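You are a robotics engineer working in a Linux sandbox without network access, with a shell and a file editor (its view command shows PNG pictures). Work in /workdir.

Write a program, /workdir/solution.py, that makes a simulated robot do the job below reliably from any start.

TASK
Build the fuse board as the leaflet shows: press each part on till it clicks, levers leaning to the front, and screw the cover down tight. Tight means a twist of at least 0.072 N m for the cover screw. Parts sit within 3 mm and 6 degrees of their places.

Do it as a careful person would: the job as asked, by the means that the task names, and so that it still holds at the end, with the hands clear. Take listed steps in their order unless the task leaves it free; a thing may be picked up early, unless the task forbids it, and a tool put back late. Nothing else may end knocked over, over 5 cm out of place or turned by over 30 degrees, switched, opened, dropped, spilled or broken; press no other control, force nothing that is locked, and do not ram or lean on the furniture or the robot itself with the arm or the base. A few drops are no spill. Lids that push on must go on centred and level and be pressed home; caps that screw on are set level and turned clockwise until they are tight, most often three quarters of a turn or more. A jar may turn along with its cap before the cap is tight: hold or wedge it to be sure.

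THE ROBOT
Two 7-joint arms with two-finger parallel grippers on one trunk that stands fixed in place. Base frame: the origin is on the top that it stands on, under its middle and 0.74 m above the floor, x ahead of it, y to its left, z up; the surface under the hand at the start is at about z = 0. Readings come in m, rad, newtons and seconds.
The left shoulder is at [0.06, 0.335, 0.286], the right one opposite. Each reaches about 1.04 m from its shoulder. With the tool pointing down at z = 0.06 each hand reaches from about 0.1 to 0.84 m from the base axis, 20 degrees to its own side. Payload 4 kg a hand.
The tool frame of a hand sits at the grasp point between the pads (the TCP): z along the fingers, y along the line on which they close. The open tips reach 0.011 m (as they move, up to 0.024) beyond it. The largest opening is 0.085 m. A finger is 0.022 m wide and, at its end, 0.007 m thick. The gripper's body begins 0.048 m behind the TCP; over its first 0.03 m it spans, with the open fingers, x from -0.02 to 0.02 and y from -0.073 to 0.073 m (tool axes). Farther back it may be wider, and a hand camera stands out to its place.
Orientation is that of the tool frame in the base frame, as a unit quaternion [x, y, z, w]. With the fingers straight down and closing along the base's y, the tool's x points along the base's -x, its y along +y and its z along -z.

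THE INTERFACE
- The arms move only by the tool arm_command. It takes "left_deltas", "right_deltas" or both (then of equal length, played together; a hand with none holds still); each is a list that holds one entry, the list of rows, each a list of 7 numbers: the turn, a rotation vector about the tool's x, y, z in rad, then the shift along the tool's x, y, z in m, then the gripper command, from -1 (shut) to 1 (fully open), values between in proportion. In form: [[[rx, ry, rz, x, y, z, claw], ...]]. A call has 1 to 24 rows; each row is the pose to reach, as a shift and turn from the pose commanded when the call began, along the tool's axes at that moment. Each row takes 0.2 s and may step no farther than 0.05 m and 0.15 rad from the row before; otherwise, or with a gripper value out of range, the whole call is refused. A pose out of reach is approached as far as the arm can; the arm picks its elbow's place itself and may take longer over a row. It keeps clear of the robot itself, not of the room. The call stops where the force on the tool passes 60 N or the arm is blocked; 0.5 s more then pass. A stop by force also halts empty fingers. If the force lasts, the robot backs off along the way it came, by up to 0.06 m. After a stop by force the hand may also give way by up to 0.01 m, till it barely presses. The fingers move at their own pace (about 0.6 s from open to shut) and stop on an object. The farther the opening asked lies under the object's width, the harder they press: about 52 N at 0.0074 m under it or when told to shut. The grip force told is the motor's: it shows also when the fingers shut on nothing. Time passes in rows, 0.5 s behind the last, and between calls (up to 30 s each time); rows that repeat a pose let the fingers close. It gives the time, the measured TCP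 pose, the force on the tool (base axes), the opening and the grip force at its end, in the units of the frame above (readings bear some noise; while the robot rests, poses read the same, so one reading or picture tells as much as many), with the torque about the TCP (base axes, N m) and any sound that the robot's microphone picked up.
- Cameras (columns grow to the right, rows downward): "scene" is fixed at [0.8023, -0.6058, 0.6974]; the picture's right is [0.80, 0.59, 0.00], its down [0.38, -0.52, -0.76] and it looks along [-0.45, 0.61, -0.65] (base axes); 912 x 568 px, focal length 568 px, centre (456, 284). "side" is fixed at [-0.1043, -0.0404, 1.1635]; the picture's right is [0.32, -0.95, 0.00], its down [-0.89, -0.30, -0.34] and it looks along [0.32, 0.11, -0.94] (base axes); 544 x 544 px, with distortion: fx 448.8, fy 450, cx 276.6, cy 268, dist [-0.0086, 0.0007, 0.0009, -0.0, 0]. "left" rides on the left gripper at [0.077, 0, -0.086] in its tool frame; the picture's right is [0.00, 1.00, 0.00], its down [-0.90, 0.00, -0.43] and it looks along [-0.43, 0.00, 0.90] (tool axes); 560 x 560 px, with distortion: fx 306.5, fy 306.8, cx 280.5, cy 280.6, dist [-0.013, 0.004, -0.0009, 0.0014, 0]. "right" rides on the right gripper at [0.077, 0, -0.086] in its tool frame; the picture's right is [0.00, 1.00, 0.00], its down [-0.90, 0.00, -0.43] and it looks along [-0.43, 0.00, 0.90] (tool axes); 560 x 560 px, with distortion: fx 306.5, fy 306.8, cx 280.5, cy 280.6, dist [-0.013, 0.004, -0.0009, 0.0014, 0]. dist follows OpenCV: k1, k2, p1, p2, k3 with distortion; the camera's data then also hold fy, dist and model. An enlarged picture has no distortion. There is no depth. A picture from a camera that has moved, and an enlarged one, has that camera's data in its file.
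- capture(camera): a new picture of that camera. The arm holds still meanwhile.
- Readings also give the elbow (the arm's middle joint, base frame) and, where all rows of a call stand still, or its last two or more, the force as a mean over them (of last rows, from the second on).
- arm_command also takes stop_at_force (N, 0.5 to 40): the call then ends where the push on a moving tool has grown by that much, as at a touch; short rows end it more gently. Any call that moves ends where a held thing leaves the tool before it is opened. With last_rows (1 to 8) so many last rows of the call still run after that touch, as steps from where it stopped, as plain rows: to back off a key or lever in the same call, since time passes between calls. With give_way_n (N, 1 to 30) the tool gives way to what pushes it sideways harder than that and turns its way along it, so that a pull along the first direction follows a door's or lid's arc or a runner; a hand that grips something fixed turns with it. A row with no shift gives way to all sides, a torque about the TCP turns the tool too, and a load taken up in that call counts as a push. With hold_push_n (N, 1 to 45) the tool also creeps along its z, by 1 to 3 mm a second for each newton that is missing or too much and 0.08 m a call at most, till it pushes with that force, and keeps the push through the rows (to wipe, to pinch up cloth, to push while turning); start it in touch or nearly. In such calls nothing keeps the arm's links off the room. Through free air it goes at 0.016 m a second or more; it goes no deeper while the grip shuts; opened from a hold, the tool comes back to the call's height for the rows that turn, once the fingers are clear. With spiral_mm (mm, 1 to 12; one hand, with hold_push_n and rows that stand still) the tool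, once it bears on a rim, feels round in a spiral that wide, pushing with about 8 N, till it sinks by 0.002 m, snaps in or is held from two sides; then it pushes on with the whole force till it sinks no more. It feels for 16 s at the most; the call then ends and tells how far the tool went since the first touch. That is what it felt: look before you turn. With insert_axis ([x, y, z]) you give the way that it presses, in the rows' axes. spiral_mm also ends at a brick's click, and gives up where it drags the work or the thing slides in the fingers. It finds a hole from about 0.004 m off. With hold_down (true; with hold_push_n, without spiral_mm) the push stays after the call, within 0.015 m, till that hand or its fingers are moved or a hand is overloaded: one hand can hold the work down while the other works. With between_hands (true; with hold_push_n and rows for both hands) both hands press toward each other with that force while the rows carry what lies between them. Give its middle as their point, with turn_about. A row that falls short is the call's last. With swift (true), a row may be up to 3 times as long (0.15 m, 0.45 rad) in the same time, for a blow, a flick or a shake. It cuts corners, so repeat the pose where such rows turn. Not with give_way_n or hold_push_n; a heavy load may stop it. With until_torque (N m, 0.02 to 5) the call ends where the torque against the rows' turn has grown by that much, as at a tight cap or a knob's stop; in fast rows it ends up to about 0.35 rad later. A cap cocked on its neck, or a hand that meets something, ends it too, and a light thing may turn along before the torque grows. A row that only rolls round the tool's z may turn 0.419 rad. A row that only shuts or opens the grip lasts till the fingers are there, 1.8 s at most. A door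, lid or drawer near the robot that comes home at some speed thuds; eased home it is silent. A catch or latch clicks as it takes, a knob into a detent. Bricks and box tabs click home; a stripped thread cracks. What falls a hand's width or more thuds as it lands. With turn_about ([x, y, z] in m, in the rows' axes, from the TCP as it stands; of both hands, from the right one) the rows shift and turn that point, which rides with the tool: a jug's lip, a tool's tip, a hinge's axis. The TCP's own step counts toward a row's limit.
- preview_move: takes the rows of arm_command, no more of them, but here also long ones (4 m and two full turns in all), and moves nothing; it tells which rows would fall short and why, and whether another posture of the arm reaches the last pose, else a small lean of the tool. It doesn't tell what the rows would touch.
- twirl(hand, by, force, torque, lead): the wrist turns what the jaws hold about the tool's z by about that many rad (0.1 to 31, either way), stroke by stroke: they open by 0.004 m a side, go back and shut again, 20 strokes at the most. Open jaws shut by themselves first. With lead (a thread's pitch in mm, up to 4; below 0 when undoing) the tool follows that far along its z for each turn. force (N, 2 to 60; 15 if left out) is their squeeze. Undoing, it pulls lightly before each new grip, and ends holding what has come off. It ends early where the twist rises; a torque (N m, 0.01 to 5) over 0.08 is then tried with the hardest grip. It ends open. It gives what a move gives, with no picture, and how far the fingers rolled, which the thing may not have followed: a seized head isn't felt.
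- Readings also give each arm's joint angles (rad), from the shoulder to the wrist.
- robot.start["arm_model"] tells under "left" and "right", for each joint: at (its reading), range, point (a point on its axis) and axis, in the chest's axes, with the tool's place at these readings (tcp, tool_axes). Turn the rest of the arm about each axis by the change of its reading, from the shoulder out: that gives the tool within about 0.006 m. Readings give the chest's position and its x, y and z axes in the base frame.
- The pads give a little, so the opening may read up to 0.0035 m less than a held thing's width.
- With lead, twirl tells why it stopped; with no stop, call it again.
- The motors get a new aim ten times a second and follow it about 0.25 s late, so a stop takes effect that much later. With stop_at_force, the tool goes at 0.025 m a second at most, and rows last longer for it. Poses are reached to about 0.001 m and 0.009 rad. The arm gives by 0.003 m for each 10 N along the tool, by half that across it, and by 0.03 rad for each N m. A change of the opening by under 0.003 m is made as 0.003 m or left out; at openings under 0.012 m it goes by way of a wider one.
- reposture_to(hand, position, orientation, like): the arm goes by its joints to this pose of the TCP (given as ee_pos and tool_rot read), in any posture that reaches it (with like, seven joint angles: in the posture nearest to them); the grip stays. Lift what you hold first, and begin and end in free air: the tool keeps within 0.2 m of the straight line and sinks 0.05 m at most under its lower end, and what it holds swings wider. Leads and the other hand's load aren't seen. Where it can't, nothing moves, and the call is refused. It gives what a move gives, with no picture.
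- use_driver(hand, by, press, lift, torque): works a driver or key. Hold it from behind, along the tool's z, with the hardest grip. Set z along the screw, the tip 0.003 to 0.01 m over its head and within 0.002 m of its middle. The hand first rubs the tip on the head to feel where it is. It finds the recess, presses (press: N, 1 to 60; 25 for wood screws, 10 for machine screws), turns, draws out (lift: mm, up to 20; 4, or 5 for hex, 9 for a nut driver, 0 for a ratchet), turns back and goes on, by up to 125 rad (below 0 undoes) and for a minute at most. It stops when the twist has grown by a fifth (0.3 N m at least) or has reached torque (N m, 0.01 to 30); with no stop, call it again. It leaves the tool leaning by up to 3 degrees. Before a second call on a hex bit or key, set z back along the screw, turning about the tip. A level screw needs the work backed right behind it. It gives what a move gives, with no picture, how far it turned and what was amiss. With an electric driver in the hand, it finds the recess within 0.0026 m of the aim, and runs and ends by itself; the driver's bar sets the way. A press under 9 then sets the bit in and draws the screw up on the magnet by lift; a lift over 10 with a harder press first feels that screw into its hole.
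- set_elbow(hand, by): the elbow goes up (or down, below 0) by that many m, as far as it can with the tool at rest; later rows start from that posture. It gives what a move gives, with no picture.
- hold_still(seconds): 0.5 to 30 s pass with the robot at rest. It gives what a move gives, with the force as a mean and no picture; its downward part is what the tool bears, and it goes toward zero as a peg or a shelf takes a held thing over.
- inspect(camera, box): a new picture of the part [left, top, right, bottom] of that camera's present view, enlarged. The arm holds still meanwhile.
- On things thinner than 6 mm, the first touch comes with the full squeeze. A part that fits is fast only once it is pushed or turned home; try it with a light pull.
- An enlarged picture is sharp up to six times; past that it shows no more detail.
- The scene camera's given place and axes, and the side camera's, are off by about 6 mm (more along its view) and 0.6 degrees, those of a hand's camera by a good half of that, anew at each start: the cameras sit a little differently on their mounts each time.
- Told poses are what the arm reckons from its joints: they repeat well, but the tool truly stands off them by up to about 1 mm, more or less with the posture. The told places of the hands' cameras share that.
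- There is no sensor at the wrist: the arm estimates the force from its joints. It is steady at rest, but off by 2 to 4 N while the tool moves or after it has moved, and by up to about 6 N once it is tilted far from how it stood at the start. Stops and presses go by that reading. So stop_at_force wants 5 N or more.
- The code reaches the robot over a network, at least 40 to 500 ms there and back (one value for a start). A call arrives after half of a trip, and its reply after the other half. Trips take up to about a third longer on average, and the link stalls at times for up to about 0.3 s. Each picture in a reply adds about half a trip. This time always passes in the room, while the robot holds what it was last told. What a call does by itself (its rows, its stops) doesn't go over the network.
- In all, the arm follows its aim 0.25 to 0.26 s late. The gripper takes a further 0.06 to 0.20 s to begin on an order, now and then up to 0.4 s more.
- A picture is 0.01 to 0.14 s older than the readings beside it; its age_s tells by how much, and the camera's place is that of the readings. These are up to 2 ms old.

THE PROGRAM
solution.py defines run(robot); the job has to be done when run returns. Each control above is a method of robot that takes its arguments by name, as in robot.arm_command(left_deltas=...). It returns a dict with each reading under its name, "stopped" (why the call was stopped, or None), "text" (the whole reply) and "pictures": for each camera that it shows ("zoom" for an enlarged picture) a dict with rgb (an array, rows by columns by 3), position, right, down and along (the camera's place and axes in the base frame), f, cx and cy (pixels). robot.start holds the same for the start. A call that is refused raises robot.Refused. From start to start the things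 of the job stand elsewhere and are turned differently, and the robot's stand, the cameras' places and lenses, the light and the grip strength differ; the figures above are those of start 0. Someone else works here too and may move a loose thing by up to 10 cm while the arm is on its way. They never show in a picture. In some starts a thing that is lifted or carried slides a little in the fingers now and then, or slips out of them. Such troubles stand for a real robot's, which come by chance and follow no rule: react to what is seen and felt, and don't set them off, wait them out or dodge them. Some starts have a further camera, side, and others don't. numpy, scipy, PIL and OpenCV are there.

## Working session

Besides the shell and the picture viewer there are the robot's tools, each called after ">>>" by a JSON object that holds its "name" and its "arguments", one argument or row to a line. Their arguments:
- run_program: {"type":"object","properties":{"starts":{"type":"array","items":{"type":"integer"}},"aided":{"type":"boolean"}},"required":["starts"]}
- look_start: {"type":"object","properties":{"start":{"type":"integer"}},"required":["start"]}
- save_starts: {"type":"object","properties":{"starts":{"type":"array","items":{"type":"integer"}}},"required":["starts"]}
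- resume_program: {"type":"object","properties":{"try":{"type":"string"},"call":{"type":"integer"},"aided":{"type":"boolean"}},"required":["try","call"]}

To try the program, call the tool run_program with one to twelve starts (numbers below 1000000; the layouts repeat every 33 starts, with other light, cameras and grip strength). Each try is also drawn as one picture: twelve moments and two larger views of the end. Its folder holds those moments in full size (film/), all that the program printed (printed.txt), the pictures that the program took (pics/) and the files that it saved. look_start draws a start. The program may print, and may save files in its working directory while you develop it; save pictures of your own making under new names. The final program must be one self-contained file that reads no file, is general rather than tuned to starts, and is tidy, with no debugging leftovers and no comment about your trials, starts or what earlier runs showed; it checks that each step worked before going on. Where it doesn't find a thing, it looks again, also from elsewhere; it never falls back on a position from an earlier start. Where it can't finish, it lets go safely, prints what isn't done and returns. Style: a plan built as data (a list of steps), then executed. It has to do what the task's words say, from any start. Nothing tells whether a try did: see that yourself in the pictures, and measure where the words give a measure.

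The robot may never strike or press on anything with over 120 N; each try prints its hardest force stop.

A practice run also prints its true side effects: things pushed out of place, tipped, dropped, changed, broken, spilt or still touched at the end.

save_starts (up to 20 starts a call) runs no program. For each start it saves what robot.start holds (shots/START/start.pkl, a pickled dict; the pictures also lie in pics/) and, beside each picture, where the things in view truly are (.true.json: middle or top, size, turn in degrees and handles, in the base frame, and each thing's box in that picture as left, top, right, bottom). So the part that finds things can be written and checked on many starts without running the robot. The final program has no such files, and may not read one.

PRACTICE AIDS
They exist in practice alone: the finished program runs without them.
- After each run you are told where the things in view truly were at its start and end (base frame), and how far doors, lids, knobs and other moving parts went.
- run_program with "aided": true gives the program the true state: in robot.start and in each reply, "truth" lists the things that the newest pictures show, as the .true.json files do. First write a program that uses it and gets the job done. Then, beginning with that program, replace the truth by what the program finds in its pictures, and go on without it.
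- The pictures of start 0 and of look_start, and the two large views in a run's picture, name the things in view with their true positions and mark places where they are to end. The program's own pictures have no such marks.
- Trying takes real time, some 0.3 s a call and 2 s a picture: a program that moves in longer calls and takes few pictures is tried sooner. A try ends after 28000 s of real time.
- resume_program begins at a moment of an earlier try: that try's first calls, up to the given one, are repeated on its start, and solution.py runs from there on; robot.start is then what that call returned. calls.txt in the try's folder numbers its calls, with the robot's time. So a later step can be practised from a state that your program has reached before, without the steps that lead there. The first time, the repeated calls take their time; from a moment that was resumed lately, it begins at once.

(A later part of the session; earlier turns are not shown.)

```bash
cd /workdir && cat src/i_scout.py src/z_plan.py
```

```text
# ---------------------------------------------------------------- looking

BOARD_TOP = 465                     # mm: how high the board at the back of the bench may be
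WIDE_VIEWS = [                      # arm, camera's place, what it looks at, heading in degrees
    (1, (0.38, -0.13, 0.58), (0.2, -0.13, 0), 20), (1, (0.47, -0.22, 0.59), (0.5, -0.22, 0), 10),
    (1, (0.42, -0.43, 0.58), (0.3, -0.38, 0), -15), (0, (0.4, 0.52, 0.58), (0.22, 0.54, 0), 25),
    (0, (0.46, 0.42, 0.59), (0.48, 0.42, 0), 10), (0, (0.4, 0.13, 0.58), (0.24, 0.13, 0), -25),
    (0, (0.55, 0.08, 0.6), (0.78, 0, 0), -20)]
FOUND = 0.33                        # the grade from which a sighting counts
TRUST = 0.08                        # by how much a new idea of a thing's pose has to beat the old one, or an odd way up a usual one
RAW_SPREAD = np.array([8 * MM, 8 * MM, 8 * MM, 0.02, 0.02, 0.04])       # the errors of a view before calibration
VIEW_SPREAD = np.array([1.5 * MM, 1.5 * MM, MM, 0.004, 0.004, 0.006])   # and after it
GRIP_SPREAD = np.array([3 * MM, 0.8 * MM, 3 * MM, 0.012, 0.1, 0.012])
PLACE_SPREAD = np.array([2 * MM, 1.5 * MM, 2 * MM, 0.015, 0.03, 0.015])


class Scout:
    """Keeps the poses of the things up to date from the hands' pictures."""

    def __init__(self, planner, pilot):
        self.planner, self.pilot, self.box = planner, pilot, planner.box

    def look(self, arm, at=None, span=0.0):
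        """A view from an arm's camera; enlarged to span around a point, if one is given."""
        robot = [body for each in self.planner.arms for body in each.bodies()] + [(shape, np.eye(4)) for shape in mast_shapes()]
        return View(arm.picture(at, span), arm.pose @ arm.camera, arm.mount, robot)

    def vacant(self, thing, at, *without):
        """Whether a thing at a pose would be clear of all else that is known."""
        others = [(shape.envelope, T) for shape, T in self.planner.bodies(thing, *without)]
        return thing.shape.clearance(at[None], others, SNUG)[0] > -3.5 * MM

    def note(self, thing, seen):
        thing.pose, thing.seen = seen.pose, seen
        for other in self.planner.things:
            if other.nest and other.nest[0] is thing:
                other.pose = seen.pose @ other.nest[1]

    def find(self, things, areas, views, fallen=True):
        """Searches areas (view, middle, span) for things and gives each its best sighting that is vacant. Tells those found."""
        sightings, bodies = [], self.planner.bodies(*things)
        for view, middle, span in areas:
            plans = cache(partial(Plan, view, middle=middle, span=span, bodies=bodies))
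            for thing in things:
                for way_up, template in enumerate(thing.templates[:None if fallen else len(thing.rests)]):
                    known = [(thing.pose, TRUST)] if thing.pose is not None and thing.template_at(thing.pose) is template else []
                    for guess, trust in known + [(guess, 0) for guess in plans(template.cell).search(template, 8 if thing.small else 3)]:
                        if self.vacant(thing, guess, *things) and not any(
                                other is thing and np.all(np.less(gap(guess, seen.pose), (2 * template.cell, 0.12))) for _, seen, other in sightings):
                            seen = examine(template, guess, views, bodies, 2 * template.cell)
                            sightings.append((seen.grade + trust - TRUST * (way_up >= len(thing.rests)), seen, thing))
        missing = list(things)
        for _, seen, thing in sorted(sightings, key=lambda entry: -entry[0]):
            if thing in missing and seen.grade > FOUND and self.vacant(thing, seen.pose, *missing):
                self.note(thing, seen)
                missing.remove(thing)
        return [thing for thing in things if thing not in missing]

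    def refine(self, thing, views):
        """Fits a thing that has been found more closely, and checks which way round it is."""
        bodies, middle = self.planner.bodies(thing), pose(thing.shape.middle)
        seen = examine(thing.seen.template, thing.pose, views, bodies, 3 * MM)
        if template := thing.template_at(turned := seen.pose @ middle @ HALF_TURN @ inv(middle)):
            if (other := examine(template, turned, views, bodies, 3 * MM)).grade > seen.grade + TRUST:
                seen = other
        if seen.grade > FOUND:
            self.note(thing, seen)
        return seen

    def sight(self, thing, view, spread, reaches):
        """A fixed thing as one view shows it, with all the errors of that view."""
        return fit(thing.shape, thing.pose, [view], thing.pose, spread, reaches, self.planner.bodies(thing))

    def calibrate(self, views):
        """Finds how the cameras truly sit on the hands, from (arm, view) of the box."""
        for reaches in ((10 * MM, 6 * MM, 3 * MM, 2 * MM), (3 * MM, 2 * MM, MM)):
            fits = [(arm, view, self.sight(self.box, view, RAW_SPREAD, reaches)) for arm, view in views
                    if view.shows(apply(self.box.pose, self.box.shape.vertices)).mean() > 0.6]
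            sightings = [(arm.side, view.told, inv(view.pose) @ seen.pose, seen.doubt) for arm, view, seen in fits if seen.support > 0.45]
            self.box.pose = calibrate(self.box.pose, sightings, {arm.side: arm.mount for arm in self.planner.arms})

    def fence(self, floor, *solids):
        """Keeps the hands above a floor, and away from the mast and from solids in the frame of the box."""
        self.planner.floor = floor
        self.planner.fixtures = [(shape, np.eye(4)) for shape in mast_shapes()] + [(Shape([solid]), self.box.pose) for solid in solids]

    def sweep(self):
        """Looks over the bench from high up, and finds the box. Gives (arm, view, what it looks at) for each picture."""
        arms, shots, boxes = self.planner.arms, [], []
        for arm in arms:
            arm.claw = FULL_OPENING
            arm.rise(max(BOARD_TOP * MM + 0.035 - arm.pose[2, 3], 0))
        self.fence(BOARD_TOP * MM - 0.01)
        for index, eye, target, heading in WIDE_VIEWS:
            if self.pilot.travel(arms[index], eye_pose(eye, target, heading * DEG)):
                shots.append((arms[index], view := self.look(arms[index]), np.array(target)))
                if self.find([self.box], [(view, np.array(target), 0.32)], [view]):
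                    boxes.append(self.box.seen)
        if not boxes:
            raise Snag("the box isn't found")
        self.note(self.box, max(boxes, key=lambda seen: seen.grade * seen.shown))
        return shots

    def circle(self):
        """Looks at the box closely with each hand, from several sides. Gives (arm, view) for each picture."""
        shots = []
        for arm, angle in itertools.product(self.planner.arms, (-85, 85, 0)):
            bearing = math.atan2(*(self.box.middle - arm.chain.shoulder)[1::-1])
            if self.pilot.overlook([arm], self.box.middle, 0.25, bearing + (angle + np.array([0, -15, 15])) * DEG):
                shots.append((arm, self.look(arm)))
        return shots

    def survey(self):
        """Calibrates the cameras on the box, finds all things, and fences off the board behind them and the wall at their side."""
        planner, shots = self.planner, self.sweep()
        self.fence(0.11, board := block("", both(1500), (420, 620), (0, BOARD_TOP)), block("", both(350), (190, 420), (0, 280)))
        self.calibrate(close := [shot[:2] for shot in shots] + self.circle())
        behind = apply(self.box.pose, (0, 0.32, 0.1))
        if arm := self.pilot.overlook(planner.arms, behind, 0.52):
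            shots.append((arm, self.look(arm), behind))
        self.fence(0.3, board)
        views, areas = [view for _, view, *_ in close + shots[-1:]], [(view, target, 0.32) for _, view, target in shots]
        leaflet, *others = sorted((thing for thing in planner.things if thing is not self.box and thing.rests), key=lambda thing: -thing.shape.radius)
        if not self.find([leaflet], [(view, behind, 0.18) for view, *_ in areas[-4:]], views):
            self.search(leaflet, behind)
        for group in (others[:1], others[1:]):
            self.find(group, areas, views, fallen=False)
        points = np.vstack([apply(thing.pose, (thing.bulk or thing.shape).vertices) for thing in planner.things if thing.pose is not None])
        planner.bench = ConvexHull([*points[:, :2], (0, 0)]).equations
        left = apply(inv(self.box.pose), points)[:, 0].min() / MM - 150
        self.fence(0.0, board, block("", (left - 300, left), both(1500), (0, 1500)))
        for thing in others:
            if thing.pose is None:
                self.search(thing)
            else:
                self.refine(thing, views)

    def confirm(self, arm, thing, view):
        """Fits a thing that has just been found in a view more closely; a small one has to hold good in an enlarged picture."""
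        if not thing.small:
            return self.refine(thing, [view]).shown > 0.4
        zoom = self.look(arm, thing.middle, 0.04)
        return bool(self.find([thing], [(zoom, thing.middle, 0.024)], [zoom])) and thing.seen.grade > 1.4 * FOUND

    def search(self, thing, start=None):
        """Looks for a thing from many places, first near to start or to where it was last."""
        if start is None:
            start = np.median([each.middle for each in ([thing] if thing.pose is not None else self.planner.things) if each.pose is not None], axis=0)
        nest, thing.pose, thing.nest = thing.nest, None, None
        places, bench = grid(*(np.arange(low, high, 0.2) for low, high in BENCH.T), [0.02]), self.planner.bench
        if bench is not None:
            places = places[(places[:, :2] @ bench[:, :2].T + bench[:, 2]).max(1) < 0.12]
        for place in [start * (1, 1, 0) + 0.02 * Z, *places[np.argsort(np.linalg.norm(places - start, axis=1))]]:
            with suppress(Snag):
                if arm := self.pilot.overlook([arm for arm in self.planner.arms if not arm.load], place, 0.28 + 1.2 * thing.shape.radius):
                    view = self.look(arm)
                    self.review(view, thing)
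                    if self.find([thing], [(view, place, 0.22)], [view]) and self.confirm(arm, thing, view):
                        return
                    thing.pose = None
        if not (nest and self.stands(thing, nest[0].pose @ nest[1])):
            raise Stuck(f"the {thing.name} can't be found")
        thing.nest = nest

    def stands(self, thing, at, arm=None):
        """Whether a small thing is seen to stand at a pose: by an arm from where that is, or else from other sides."""
        idle = [each for each in self.planner.arms if not each.load]
        others = (self.pilot.overlook(idle, apply(at, thing.shape.middle), 0.22, headings) for headings in ALL_ROUND.reshape(3, -1))
        thing.pose = at
        for error, support in (self.centre(arm, thing.shape, at) for arm in itertools.chain([arm], others) if arm):
            if support > 0.45 and np.linalg.norm(error[:3, 3]) < 4 * MM:
                return True
        thing.pose = None
        return False

    def review(self, view, *without):
        """Checks the loose things that a view shows, and follows those that have been moved."""
        for thing in self.planner.things:
            if thing.loose and thing.pose is not None and thing.seen and thing not in without and view.shows(thing.middle[None])[0]:
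                here = examine(thing.seen.template, thing.pose, [view], self.planner.bodies(thing), 3 * MM)
                if here.shown > 0.7 and here.grade < 0.7 * FOUND:
                    before = thing.seen
                    if self.find([thing], [(view, thing.middle, 0.13)], [view]) and thing.seen.grade < 1.5 * FOUND:
                        self.note(thing, before)

    def respot(self, arm, thing):
        """Looks anew at a thing on the bench, or at one that stands on another. Tells whether it is in the picture."""
        view = self.look(arm)
        self.review(view, thing)
        if thing.seen:
            return bool(self.find([thing], [(view, thing.middle, 0.12)], [view])) and self.confirm(arm, thing, view)
        if thing.nest:
            self.refine(thing.nest[0], [view])
            view = self.look(arm, thing.middle, 0.04)
        seen = self.sight(thing, view, VIEW_SPREAD * (1, 1, 0, 0, 0, 0), (2 * MM, MM, MM / 2))
        thing.pose = seen.pose
        return seen.support > 0.35

    def centre(self, arm, shape, at):
        """Finds a small round thing at a known height. Gives its shift from a pose, and how well the view bears that out."""
        view = self.look(arm, apply(at, shape.middle), 0.03)
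        seen = best_fit(shape, at, [view], pose(at[:3, 3]), np.array([1.5, 1.5, 0, 0, 0, 0]) * MM, steps(x=(-2, 0, 2), y=(-2, 0, 2)), ())
        return seen.pose @ inv(at), seen.support

    def sense_load(self, arm, view):
        """Finds how a held thing sits between the pads. Tells how well the view bears that out."""
        thing = arm.load
        settle = partial(best_fit, thing.shape, thing.pose, [view], arm.pads, GRIP_SPREAD, bodies=self.planner.bodies(thing))
        seen = settle(steps(x=(-5, 0, 5), z=(-5, 0, 5)))
        if seen.support < 0.66:
            seen = settle(steps(x=np.arange(-14, 15, 7), z=np.arange(-14, 15, 7), pitch=np.arange(-24, 25, 12)))
        arm.hold(thing, replace(arm.grip, pose=inv(seen.pose) @ arm.pose))
        return seen.support

    def anchor(self, view, thing):
        """Shifts a view so that a fixed thing shows where it is known to be. Gives the shift; None if too little of it shows."""
        seen = self.sight(thing, view, VIEW_SPREAD, (4 * MM, 2 * MM, MM, MM / 2))
        if seen.support < 0.4 or np.linalg.det(seen.doubt) > np.prod(VIEW_SPREAD ** 2) / 500:
            return None
        view.told = (error := thing.pose @ inv(seen.pose)) @ view.told
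        return error

    def gauge(self, thing, views, anchor, holder=None):
        """Fits a thing, held or in place, as views show it against a fixed one. The first view is the holder's, if there is one."""
        errors = [self.anchor(view, anchor) for view in views]
        own = errors[0] if holder and errors[0] is not None else np.eye(4)
        frame = own @ holder.pads if holder else thing.pose @ pose(thing.shape.middle)
        seen = best_fit(thing.shape, own @ thing.pose, [view for view, error in zip(views, errors) if error is not None], frame,
                        PLACE_SPREAD, [*steps(x=(0, -3, 3)), *steps(z=(-3, 3))], self.planner.bodies(thing))
        if own is errors[0]:
            holder.hold(thing, replace(holder.grip, pose=inv(seen.pose) @ own @ holder.pose))
        return seen


# ---------------------------------------------------------------- the plan

MODULES = {"isolator": "red", "surge module": "orange", "earth leakage trip": "black", "purple breaker": "purple",
           "blue breaker": "blue", "grey breaker": "grey", "yellow breaker": "yellow", "green breaker": "green", "blank": "dark"}
SCREWS = {"left screw": -SCREW_X, "right screw": SCREW_X}
ONTO_RAIL = [(-5, 0, 92), (-5, 0, 30), (-0.2, 0, 25), (0, 0, 11)]
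TRIES = 10


def make_things():
    holder = Thing("screw holder", holder_shape((-HOLDER_X, HOLDER_X)), [UPRIGHT], bulk=holder_shape(), loose=False, part=False)
    return [Thing("box", box_shape(), [UPRIGHT], loose=False), holder, screw("left screw", holder, -HOLDER_X), screw("right screw", holder, HOLDER_X),
            Thing("leaflet", leaflet_shape(), [shift(y=-95 * MM)], bulk=leaflet_bulk(), loose=False, part=False),
            *itertools.starmap(module, MODULES.items()), bar("green bar", "green"), bar("blue bar", "blue"), busbar(), cover(), driver()]


def make_plan():
    """The steps in the leaflet's order: a label, what to do, and with what. Places are in mm in the frame of the box."""
    plan = [("find everything", Fitter.survey, {})]
    plan += [(f"press on the {name}", Fitter.press_on, dict(name=name, place=(x, TRAY_Y, 30.5), way=[(0, 0, 60), (0, 0, 10)], twins=[UPRIGHT, HALF_TURN]))
             for name, x in (("green bar", -TRAY_X), ("blue bar", TRAY_X))]
    plan += [(f"press on the {name}", Fitter.press_on, dict(name=name, place=(SLOTS[colour][0], RAIL_Y, 9), way=ONTO_RAIL))
             for name, colour in MODULES.items()]
    plan += [("press on the busbar", Fitter.press_on, dict(name="busbar", place=(-27, -52, 51.5), way=[(0, 0, 50), (0, 0, 12)])),
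             ("put on the cover", Fitter.put_on_cover, dict(name="cover", place=(0, 0, 40), way=[(0, 0, 62), (0, 0, 4)]))]
    plan += [(f"set the {name} in its hole", Fitter.set_screw, dict(name=name, hole=(x, 0, COVER_TOP), way=[(0, 0, 40), (0, 0, 12)]))
             for name, x in SCREWS.items()]
    plan += [(f"tighten the {name}", Fitter.tighten, dict(name=name, way=[(0, 0, 28), (0, 0, 9)])) for name in SCREWS]
    return plan + [("put the screwdriver back", Fitter.put_back, dict(name="screwdriver")), ("take the hands away", Fitter.withdraw, {})]


def carry_out(fitter, action, arguments):
    """Does one step, taking it up again after each snag."""
    for arm in fitter.arms:
        arm.errand, arm.shunned = None, []
    for attempt in range(TRIES):
        try:
            if attempt:
                fitter.hands.take_stock()
            return action(fitter, **arguments)
        except Snag as snag:
            print(f"  {snag}")
    raise Stuck("it went wrong too often")


def run(robot):
    fitter, plan = Fitter(robot, make_things()), make_plan()
    for index, (label, action, arguments) in enumerate(plan):
        print(label)
        try:
            carry_out(fitter, action, arguments)
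        except Exception as reason:
            fitter.give_up()
            print(f"Stopped: {reason}. Not done: {'; '.join(step[0] for step in plan[index:])}.")
            return
    print("The fuse board is built.")
```

```bash
cd /workdir && cat src/j_hands.py src/k_fitter.py
```

```text
# ---------------------------------------------------------------- taking, passing on and setting down

TOUCH = 9                           # newtons by which the push grows when the hand meets something


class Hands:
    """Gets a thing into the grip that its berth calls for."""

    def __init__(self, planner, pilot, scout):
        self.planner, self.pilot, self.scout = planner, pilot, scout

    def holder(self, thing):
        return next((arm for arm in self.planner.arms if arm.load is thing), None)

    def arrive(self, arm, path, alone=True):
        """Brings the tool to the start of a short path that it has to follow next."""
        if not self.pilot.travel(arm, path[0], path, alone):
            raise Snag(f"no route for the {arm.side} arm")

    def see_load(self, arm):
        """Looks at what a hand holds. Gives the view, and whether the thing could be made out in it."""
        thing, before = arm.load, arm.load.middle
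        if not arm.grips(arm.grip):
            raise Snag(f"the {thing.name} is no longer held as it was")
        view = self.scout.look(arm)
        support = 1 if thing.small else self.scout.sense_load(arm, view)
        return view, support > (0.45 if np.linalg.norm(thing.middle - before) < 4 * MM else 0.62)

    def check_load(self, arm):
        """The same in free air, where a thing that can't be made out is laid down to be taken anew. Gives the view."""
        thing, (view, clear) = arm.load, self.see_load(arm)
        if not clear:
            arm.play([arm.pose] * 2)
            if arm.grips(arm.grip):
                self.lay_down(arm)
                self.scout.search(thing)
            raise Snag(f"the {thing.name} can't be made out in the hand")
        return view

    def approach(self, thing, holds):
        """Brings a hand over a thing for the first of the (arm, grip) that has a route, and gives that pair or None."""
        for arm, grip in itertools.islice(holds, 6):
            path, arm.claw = descent(thing.pose @ grip.pose), grip.ready
            if self.pilot.travel(arm, path[0], path):
                return arm, grip
        return None

    def pick(self, thing, arm, grip):
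        """Takes the thing over which the hand hovers."""
        for _ in range(3):
            before = thing.pose
            if not self.scout.respot(arm, thing):
                self.scout.search(thing)
            distance, angle = gap(before, thing.pose)
            tool = thing.pose @ grip.pose
            if gap(arm.pose, raised(tool, HOVER))[0] > 0.02 or angle > 0.3 or self.planner.fits(arm, thing, thing.pose, grip) == math.inf:
                raise Snag(f"the {thing.name} is not as it was")
            arm.go(raised(tool, HOVER))
            if distance < 5 * MM:
                break
        if arm.feel(tool, TOUCH) and arm.pose[2, 3] > tool[2, 3] + 2.5 * MM:
            arm.go(raised(tool, HOVER))
            raise Snag(f"the hand met something over the {thing.name}")
        arm.set_claw(0)
        if not arm.grips(grip):
            width = arm.opening
            arm.set_claw(max(grip.ready, width + SLACK))
            arm.go(raised(tool, HOVER))
            self.scout.search(thing)
            raise Snag(f"the fingers shut to {width:.0f} mm at the {thing.name}")
        place = thing.pose
        arm.hold(thing, grip)
        if stopped := arm.play(line(arm.pose, raised(arm.pose, HOVER), 0.012)):
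            if arm.grips(grip):
                arm.feel(tool, TOUCH)
                self.let_go(arm, grip.ready, place)
            raise Snag(f"the {thing.name} wasn't lifted: {stopped}")
        thing.nest, thing.home = None, place if thing.home is None else thing.home
        self.check_load(arm)

    def let_go(self, arm, opening, at):
        """Leaves the held thing at a pose, and rises clear of it."""
        thing = arm.load
        arm.hold(None, None)
        thing.pose = at
        arm.set_claw(opening)
        arm.rise(HOVER)

    def set_down(self, arm, at):
        """Sets the held thing on the bench."""
        thing = arm.load
        self.arrive(arm, descent(at @ arm.grip.pose))
        self.scout.review(self.check_load(arm), thing)
        tool = at @ arm.grip.pose
        if not self.scout.vacant(thing, at) or gripper_shape(arm.grip.width).lowest(tool) < 0:
            raise Snag(f"the {thing.name} can't be set down as planned")
        arm.go(raised(tool, HOVER))
        resting = arm.force
        if not arm.feel(raised(tool, 6 * MM), TOUCH):
            arm.feel(raised(tool, -3 * MM), 5, 1.2 * MM)
        if arm.pose[2, 3] > tool[2, 3] + 5 * MM:
            arm.go(raised(tool, HOVER))
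            raise Snag(f"something is under the {thing.name}")
        arm.ease(resting)
        self.let_go(arm, arm.grip.ready, at)
        if not self.scout.respot(arm, thing):
            self.scout.search(thing)

    def sink(self, arm, tool):
        """Goes down toward a pose till what the hand holds touches something, and leaves it there."""
        resting = arm.force
        arm.feel(tool, 6)
        arm.ease(resting)
        self.let_go(arm, FULL_OPENING, arm.load.pose)

    def lay_down(self, arm):
        """Lowers what a hand holds, however it sits there, till it touches a free part of the bench, and lets go."""
        thing = arm.load
        for tool in itertools.islice(self.planner.clearings(arm), 5):
            top = raised(tool, thing.shape.radius + HOVER)
            if np.allclose(tool[:2], arm.pose[:2]) or self.pilot.travel(arm, top, through([top, tool])):
                return self.sink(arm, tool)
        raise Stuck(f"there is no place to set the {thing.name} down")

    def hand_over(self, giver, meeting):
        thing, taker, grip = giver.load, self.planner.other(giver), meeting.grip
        self.arrive(giver, advance(meeting.pose @ giver.grip.pose)[::-1])
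        taker.claw = grip.ready
        self.arrive(taker, advance(thing.pose @ grip.pose), alone=False)
        giver.play([giver.pose])
        self.check_load(giver)
        if not self.planner.compatible(giver.grip, grip, 2 * SNUG):
            raise Snag(f"the {thing.name} has slid too far to be handed over")
        frame, starts = pose(thing.middle, taker.pose[:3, :3]), steps(x=(-3.5, 0, 3.5), y=(-3, 0, 3))
        tool = best_fit(thing.shape, thing.pose, [self.scout.look(taker)], frame, np.repeat([1.5 * MM, 0.01], 3), starts, ()).pose @ grip.pose
        taker.go(clear := tool @ shift(z=-STANDOFF))
        if not taker.feel(tool, TOUCH):
            taker.set_claw(0)
        if taker.claw or not taker.grips(grip):
            taker.set_claw(grip.ready)
            taker.go(clear)
            raise Snag(f"the {taker.side} hand didn't get hold of the {thing.name}")
        giver.set_claw(giver.grip.ready)
        giver.hold(None, None)
        taker.hold(thing, grip)
        giver.go(giver.pose @ shift(z=-STANDOFF), 0.015)

    def clear_away(self, blocker, thing):
        """Moves a part that is in the way to a free place well away from a thing."""
        holds = self.planner.holds(blocker, blocker.pose, self.planner.everyway(blocker))
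        if not (hold := self.approach(blocker, (hold[:2] for hold in holds))):
            raise Stuck(f"the {blocker.name} is in the way and can't be reached")
        self.pick(blocker, *hold)
        self.put_aside(hold[0], thing.middle)

    def put_aside(self, arm, away_from=None):
        planner, thing = self.planner, arm.load
        everyway = planner.everyway(thing)
        if not resting_grip(thing, arm.grip):
            if meeting := planner.meeting(arm, thing, arm.grip, [hold for hold in everyway if resting_grip(thing, hold[1])]):
                self.hand_over(arm, meeting)
                arm = planner.other(arm)
        if (at := planner.stopover(arm, thing, arm.grip, everyway, away_from)) is not None:
            return self.set_down(arm, at)
        self.lay_down(arm)
        self.scout.search(thing)

    def bring(self, thing, berth):
        """Ends with the thing held over its berth. Gives the arm, and the pose that the thing is to get."""
        planner = self.planner
        for arm in planner.arms:
            if arm.load not in (None, thing):
                self.put_aside(arm)
        finishers = planner.finishers(thing, berth)
        for _ in range(12):
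            if not (arm := self.holder(thing)):
                if hold := self.approach(thing, planner.first_holds(thing, finishers)):
                    self.pick(thing, *hold)
                elif blocker := planner.blocker(thing):
                    self.clear_away(blocker, thing)
                else:
                    self.scout.search(thing)
                    raise Snag(f"no way to take the {thing.name} is found")
            elif docking := planner.docking(arm, thing, arm.grip, berth):
                self.arrive(arm, berth.path(docking[1], arm.grip))
                self.check_load(arm)
                if planner.docking(arm, thing, arm.grip, replace(berth, poses=[docking[1]])):
                    return arm, docking[1]
            elif meeting := planner.meeting(arm, thing, arm.grip, finishers):
                self.hand_over(arm, meeting)
            elif (at := planner.stopover(arm, thing, arm.grip, finishers)) is not None \
                    or (at := planner.stopover(arm, thing, arm.grip, planner.passers(thing, finishers))) is not None:
                self.set_down(arm, at)
            else:
                self.put_aside(arm)
        raise Snag(f"the {thing.name} doesn't get into a good grip")

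    def take_stock(self):
        """After a snag: notes where it came, and finds out whether what was held still is."""
        for arm in self.planner.arms:
            if arm.errand is not None:
                arm.shunned.append((arm.errand, SETBACK))
        for arm in self.planner.arms:
            arm.play([arm.pose] * 2)
            if (thing := arm.load) and not arm.grips(arm.grip):
                if arm.opening > 3:
                    self.lay_down(arm)
                arm.hold(None, None)
                arm.set_claw(FULL_OPENING)
                self.scout.search(thing)
        for thing in self.planner.things:
            if thing.pose is None and self.planner.bench is not None:
                self.scout.search(thing)


# ---------------------------------------------------------------- the steps of the job

HARDEST_PUSH = 52                   # newtons
TWIST = 0.3                         # N m to which the screws are done up: well over the noise of the reading
DRIVER_PUSH = 12                    # newtons
STROKE, STROKES = 270 * DEG, 14     # of the screwdriver
UNWIND = 3 * DEG                    # by which it is turned back to free its tip
RECESS = 3 * MM                     # how deep that goes into a head
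COVER_TOP = 37                      # mm
SEATED = 3 * MM, 2 * DEG            # how far from its place the cover may be seen to sit
HEAD = np.array([0, 0, 20 * MM])    # the top of a screw
SCREW_DEPTH = 13                    # mm by which a screw sinks into its hole before it is turned


class Landing:
    """Guides a thing to its berth under the eyes of both hands, measuring it against a fixed anchor."""

    def __init__(self, hands, thing, berth, anchor, span=0.11):
        self.hands, self.scout, self.thing, self.berth, self.anchor, self.span = hands, hands.scout, thing, berth, anchor, span
        self.arm, self.target = hands.bring(thing, berth)
        foot = thing.shape.skin[thing.shape.skin[:, 2] < 0.051]
        self.marks = foot[::len(foot) // 40]
        self.helper = hands.pilot.watch(self.arm, self.target, apply(self.target, self.marks))
        self.tool, self.top, self.resting = self.target @ self.arm.grip.pose, self.arm.pose[2, 3], self.arm.force

    @property
    def height(self):
        """Of the thing above its place."""
        return self.arm.pose[2, 3] - self.tool[2, 3]

    def leave(self):
        self.arm.rise(max(self.top - self.arm.pose[2, 3], 0))

    def back_out(self, reason):
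        self.leave()
        raise Snag(f"the {self.thing.name} {reason}")

    def views(self, *arms):
        here, there = (apply(T, self.marks.mean(0)) for T in (self.thing.pose, self.target))
        return [self.scout.look(arm, (here + there) / 2, self.span + np.linalg.norm(here - there) / 2) for arm in arms if arm]

    def locate(self):
        """Finds where the held thing is, and so where the tool has to go. Gives the thing's pose."""
        if not self.arm.grips(self.arm.grip):
            self.back_out("is no longer held as it was")
        whole, _ = self.hands.see_load(self.arm)
        own = self.views(self.arm) if self.anchor.small else [whole]
        seen = self.scout.gauge(self.thing, own + self.views(self.helper), self.anchor, self.arm)
        self.tool = self.target @ inv(seen.pose) @ self.arm.pose
        return seen.pose

    def descend(self):
        """Takes the thing along its way, and holds it exactly at the last point of that."""
        arm, way = self.arm, self.berth.way
        self.locate()
        if not self.hands.planner.docking(arm, self.thing, arm.grip, replace(self.berth, poses=[self.target])):
            self.back_out("has slid in the fingers")
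        arm.go(pose(way[0]) @ self.tool)
        arm.trim(pose(way[0]) @ self.tool)
        arm.heard = ""
        for offset in way[1:]:
            if arm.feel(pose(offset) @ self.tool, TOUCH):
                self.back_out(f"met something {self.height / MM:.0f} mm above its place")
        self.align()

    def align(self):
        arm, offset = self.arm, pose(self.berth.way[-1])
        for _ in range(3):
            errors = np.abs(apply(self.locate(), self.marks) - apply(offset @ self.target, self.marks)).max(0)
            if errors.max() > 9 * MM:
                self.back_out("has slid in the fingers")
            if np.all(errors < (0.6 * MM, 0.6 * MM, 2 * MM)):
                break
            arm.play([offset @ self.tool])
            arm.trim(offset @ self.tool)
        self.resting = arm.force

    def touch(self, force=7):
        """Goes straight down till it touches, or is a little under the place."""
        self.arm.feel(raised(self.arm.pose, -self.height - 5 * MM), force, 1.5 * MM)

    def press(self):
        """Pushes straight down, ever harder, till there is a click. Tells whether there was one."""
        arm = self.arm
        self.touch()
        arm.trim(raised(self.tool, self.height))
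        for push in range(15, 2 * HARDEST_PUSH, 7):
            if "snap" in arm.heard or arm.force[2] - self.resting[2] > HARDEST_PUSH:
                break
            arm.bear(min(push, HARDEST_PUSH + 6), self.resting, self.tool[:3, 3])
        arm.ease(self.resting)
        return "snap" in arm.heard

    def release(self):
        self.arm.ease(self.resting)
        self.hands.let_go(self.arm, self.arm.grip.width + SLACK, self.target)
        self.thing.loose, self.thing.seen = False, None

    def check_seat(self):
        self.thing.pose = self.scout.gauge(self.thing, self.views(self.arm, self.helper), self.anchor).pose
        if np.any(np.greater(gap(self.thing.pose, self.target), SEATED)):
            raise Snag(f"the {self.thing.name} doesn't sit in its place")


class Winder:
    """Turns a screw with the driver that a hand holds to its head."""

    def __init__(self, arm, screw, top):
        self.arm, self.screw, self.top = arm, screw, top
        self.start, self.twists, self.seats = arm.load.pose, [], []

    @property
    def tip(self):
        return self.arm.load.pose[:3, 3]

    @property
    def head(self):
        return apply(self.screw.pose, HEAD)

    def push(self, rows):
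        self.arm.step([np.eye(4)] * rows, hold_push_n=DRIVER_PUSH)

    def tight(self):
        """Whether two readings show a twist well over what has been usual."""
        usual = np.median(self.twists)
        if self.arm.torque[2] < usual + TWIST:
            return False
        self.push(2)
        return self.arm.torque[2] > usual + 0.8 * TWIST

    def stroke(self):
        """Presses the tip into the head and turns. Tells how far, and whether the screw is then tight."""
        arm, track = self.arm, []
        self.push(7)
        for angle in np.arange(9) * STROKE / 9:
            track.append((angle, self.tip))
            self.twists.append(arm.torque[2])
            if arm.roll(STROKE / 9, hold_push_n=DRIVER_PUSH) or not arm.grips(arm.grip) or np.linalg.norm((self.tip - self.head)[:2]) > 4 * MM:
                raise Snag(f"the screwdriver has slid off the {self.screw.name}")
            self.screw.pose = raised(self.screw.pose, np.clip(self.tip[2] + RECESS, self.top + 2 * MM, self.head[2]) - self.head[2])
            if tight := self.tight():
                break
        deepest = min(tip[2] for _, tip in self.seats + track)
        self.seats += [(turned, tip) for turned, tip in track if tip[2] < deepest + 1.2 * MM]
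        return angle + STROKE / 9, tight

    def recess(self):
        """Where the tip has to be as a stroke begins. Held a little off its axis, it seems to go round a small circle in the recess."""
        terms = np.array([(1, np.exp(-1j * angle)) for angle, _ in self.seats] + [(0, 0.7)])
        place = np.linalg.lstsq(terms, np.array([complex(*tip[:2]) for _, tip in self.seats] + [0]), rcond=None)[0].sum()
        return np.array([place.real, place.imag, self.head[2] - RECESS])

    def swing_back(self, angle):
        """Draws the tip out, turns back, and holds it over the recess again."""
        arm, place = self.arm, self.recess() + 2 * RECESS * self.start[:3, 2]
        arm.step([pose(height * MM * self.start[:3, 2] @ arm.pose[:3, :3]) for height in (6, 12)])
        if self.tip[2] < place[2] - MM:
            arm.rise(place[2] - self.tip[2])
        for _ in range(2):
            arm.roll(-angle / 2)
        arm.play([pose(place, self.start[:3, :3]) @ arm.grip.pose])
        for _ in range(3):
            if np.linalg.norm((place - self.tip)[:2]) > 0.35 * MM:
                arm.play([pose(place - self.tip) @ arm.pose])

    def wind(self):
        """Turns till the screw is tight. While its head stands high, it has to be so at two strokes."""
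        was_tight = False
        for _ in range(STROKES):
            angle, tight = self.stroke()
            self.arm.roll(-UNWIND)
            if tight and (was_tight or self.head[2] < self.top + 6.5 * MM):
                return
            self.swing_back(angle - UNWIND)
            was_tight = tight
        raise Snag(f"the {self.screw.name} doesn't get tight")


class Fitter:
    def __init__(self, robot, things):
        self.things = {thing.name: thing for thing in things}
        self.arms, self.box = [Arm(robot, "left"), Arm(robot, "right")], self.things["box"]
        self.planner = Planner(self.arms, self.box, things, [(shape, np.eye(4)) for shape in mast_shapes()])
        self.pilot = Pilot(self.planner)
        self.scout = Scout(self.planner, self.pilot)
        self.hands = Hands(self.planner, self.pilot, self.scout)

    def berth(self, place, way, twins=(UPRIGHT,), lean=17 * DEG, frame=None):
        """A berth from a place and a way in, given in mm in the frame of the box or in another one."""
        frame = self.box.pose if frame is None else frame
        return Berth([frame @ pose(np.multiply(place, MM)) @ twin for twin in twins], np.multiply(way, MM) @ self.box.pose[:3, :3].T, lean)

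    def survey(self):
        self.scout.survey()

    def press_on(self, name, place, way, twins=(UPRIGHT,)):
        landing = Landing(self.hands, self.things[name], self.berth(place, way, twins), self.box)
        landing.descend()
        if not landing.press():
            landing.locate()
            if not landing.press():
                landing.back_out("didn't click")
        landing.release()

    def put_on_cover(self, name, place, way):
        landing = Landing(self.hands, self.things[name], self.berth(place, way, lean=35 * DEG), self.box, span=0.19)
        landing.descend()
        landing.touch(TOUCH)
        landing.release()
        landing.check_seat()

    def set_screw(self, name, hole, way):
        screw, hole = self.things[name], self.things["cover"].pose @ pose(np.multiply(hole, MM))
        berth = self.berth((0, 0, 4 - SCREW_DEPTH), way, ROUND, 47 * DEG, hole)
        arm, target = self.hands.bring(screw, berth)
        error, support = self.scout.centre(arm, disc_shape(3.4), hole)
        tool = (error if support > 0.6 else UPRIGHT) @ target @ arm.grip.pose
        arm.go(pose(berth.way[-1]) @ tool)
        arm.seek(8, 6)
        if arm.pose[2, 3] > tool[2, 3] + 2.5 * MM or not arm.grips(arm.grip):
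            arm.rise(berth.way[0][2])
            raise Snag(f"the {name} doesn't go into its hole")
        self.hands.let_go(arm, arm.grip.width + SLACK, hole @ shift(z=-SCREW_DEPTH * MM))
        if not self.scout.stands(screw, screw.pose, arm):
            raise Snag(f"the {name} isn't seen in its hole")
        screw.loose, screw.seen = False, None

    def over_head(self, screw, driver, way):
        """The most upright berth in which the driver can turn a screw; if possible, in the hand that has it."""
        head, holder = apply(screw.pose, HEAD), self.hands.holder(driver)
        berths = [Berth([pose(head) @ turn(unit(np.cross(Z, arm.chain.shoulder - head)) * lean * DEG) @ spun
                         for arm in self.arms[:2 if lean else 1] for spun in ROUND], np.multiply(way, MM), 15 * DEG, STROKE + 0.2)
                  for lean in (0, 3, 6, 9)]
        kept = (berth for berth in berths if holder and self.planner.docking(holder, driver, holder.grip, berth))
        for berth in itertools.chain(kept, (berth for berth in berths if self.planner.finishers(driver, berth))):
            return berth
        raise Stuck(f"the {screw.name} is out of the screwdriver's reach")

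    def tighten(self, name, way):
        screw, driver = self.things[name], self.things["screwdriver"]
        landing = Landing(self.hands, driver, self.over_head(screw, driver, way), screw, span=0.04)
        landing.descend()
        self.pilot.park(self.planner.other(landing.arm))
        landing.touch(5)
        try:
            Winder(landing.arm, screw, self.things["cover"].pose[2, 3] + COVER_TOP * MM).wind()
        finally:
            landing.leave()

    def put_back(self, name):
        tool = self.things[name]
        places = tool.home @ np.array([shift(y=aside * MM) for aside in (0, -8, 8, -16, 16)])
        place = places[np.argmax(tool.shape.clearance(places, self.planner.bodies(tool), 0.07))]
        self.hands.set_down(*self.hands.bring(tool, Berth([place], np.array([HOVER * Z]), 66 * DEG)))

    def withdraw(self):
        for arm in self.arms:
            self.pilot.park(arm)

    def give_up(self):
        """Sets down what the hands hold and takes them away, as far as that can be done."""
        for action in (self.hands.put_aside, self.hands.lay_down, lambda arm: self.hands.sink(arm, raised(arm.pose, -arm.pose[2, 3]))):
            for arm in self.arms:
                with suppress(Snag, Stuck):
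                    if arm.load:
                        action(arm)
        for arm in self.arms:
            with suppress(Snag):
                self.pilot.park(arm)
```

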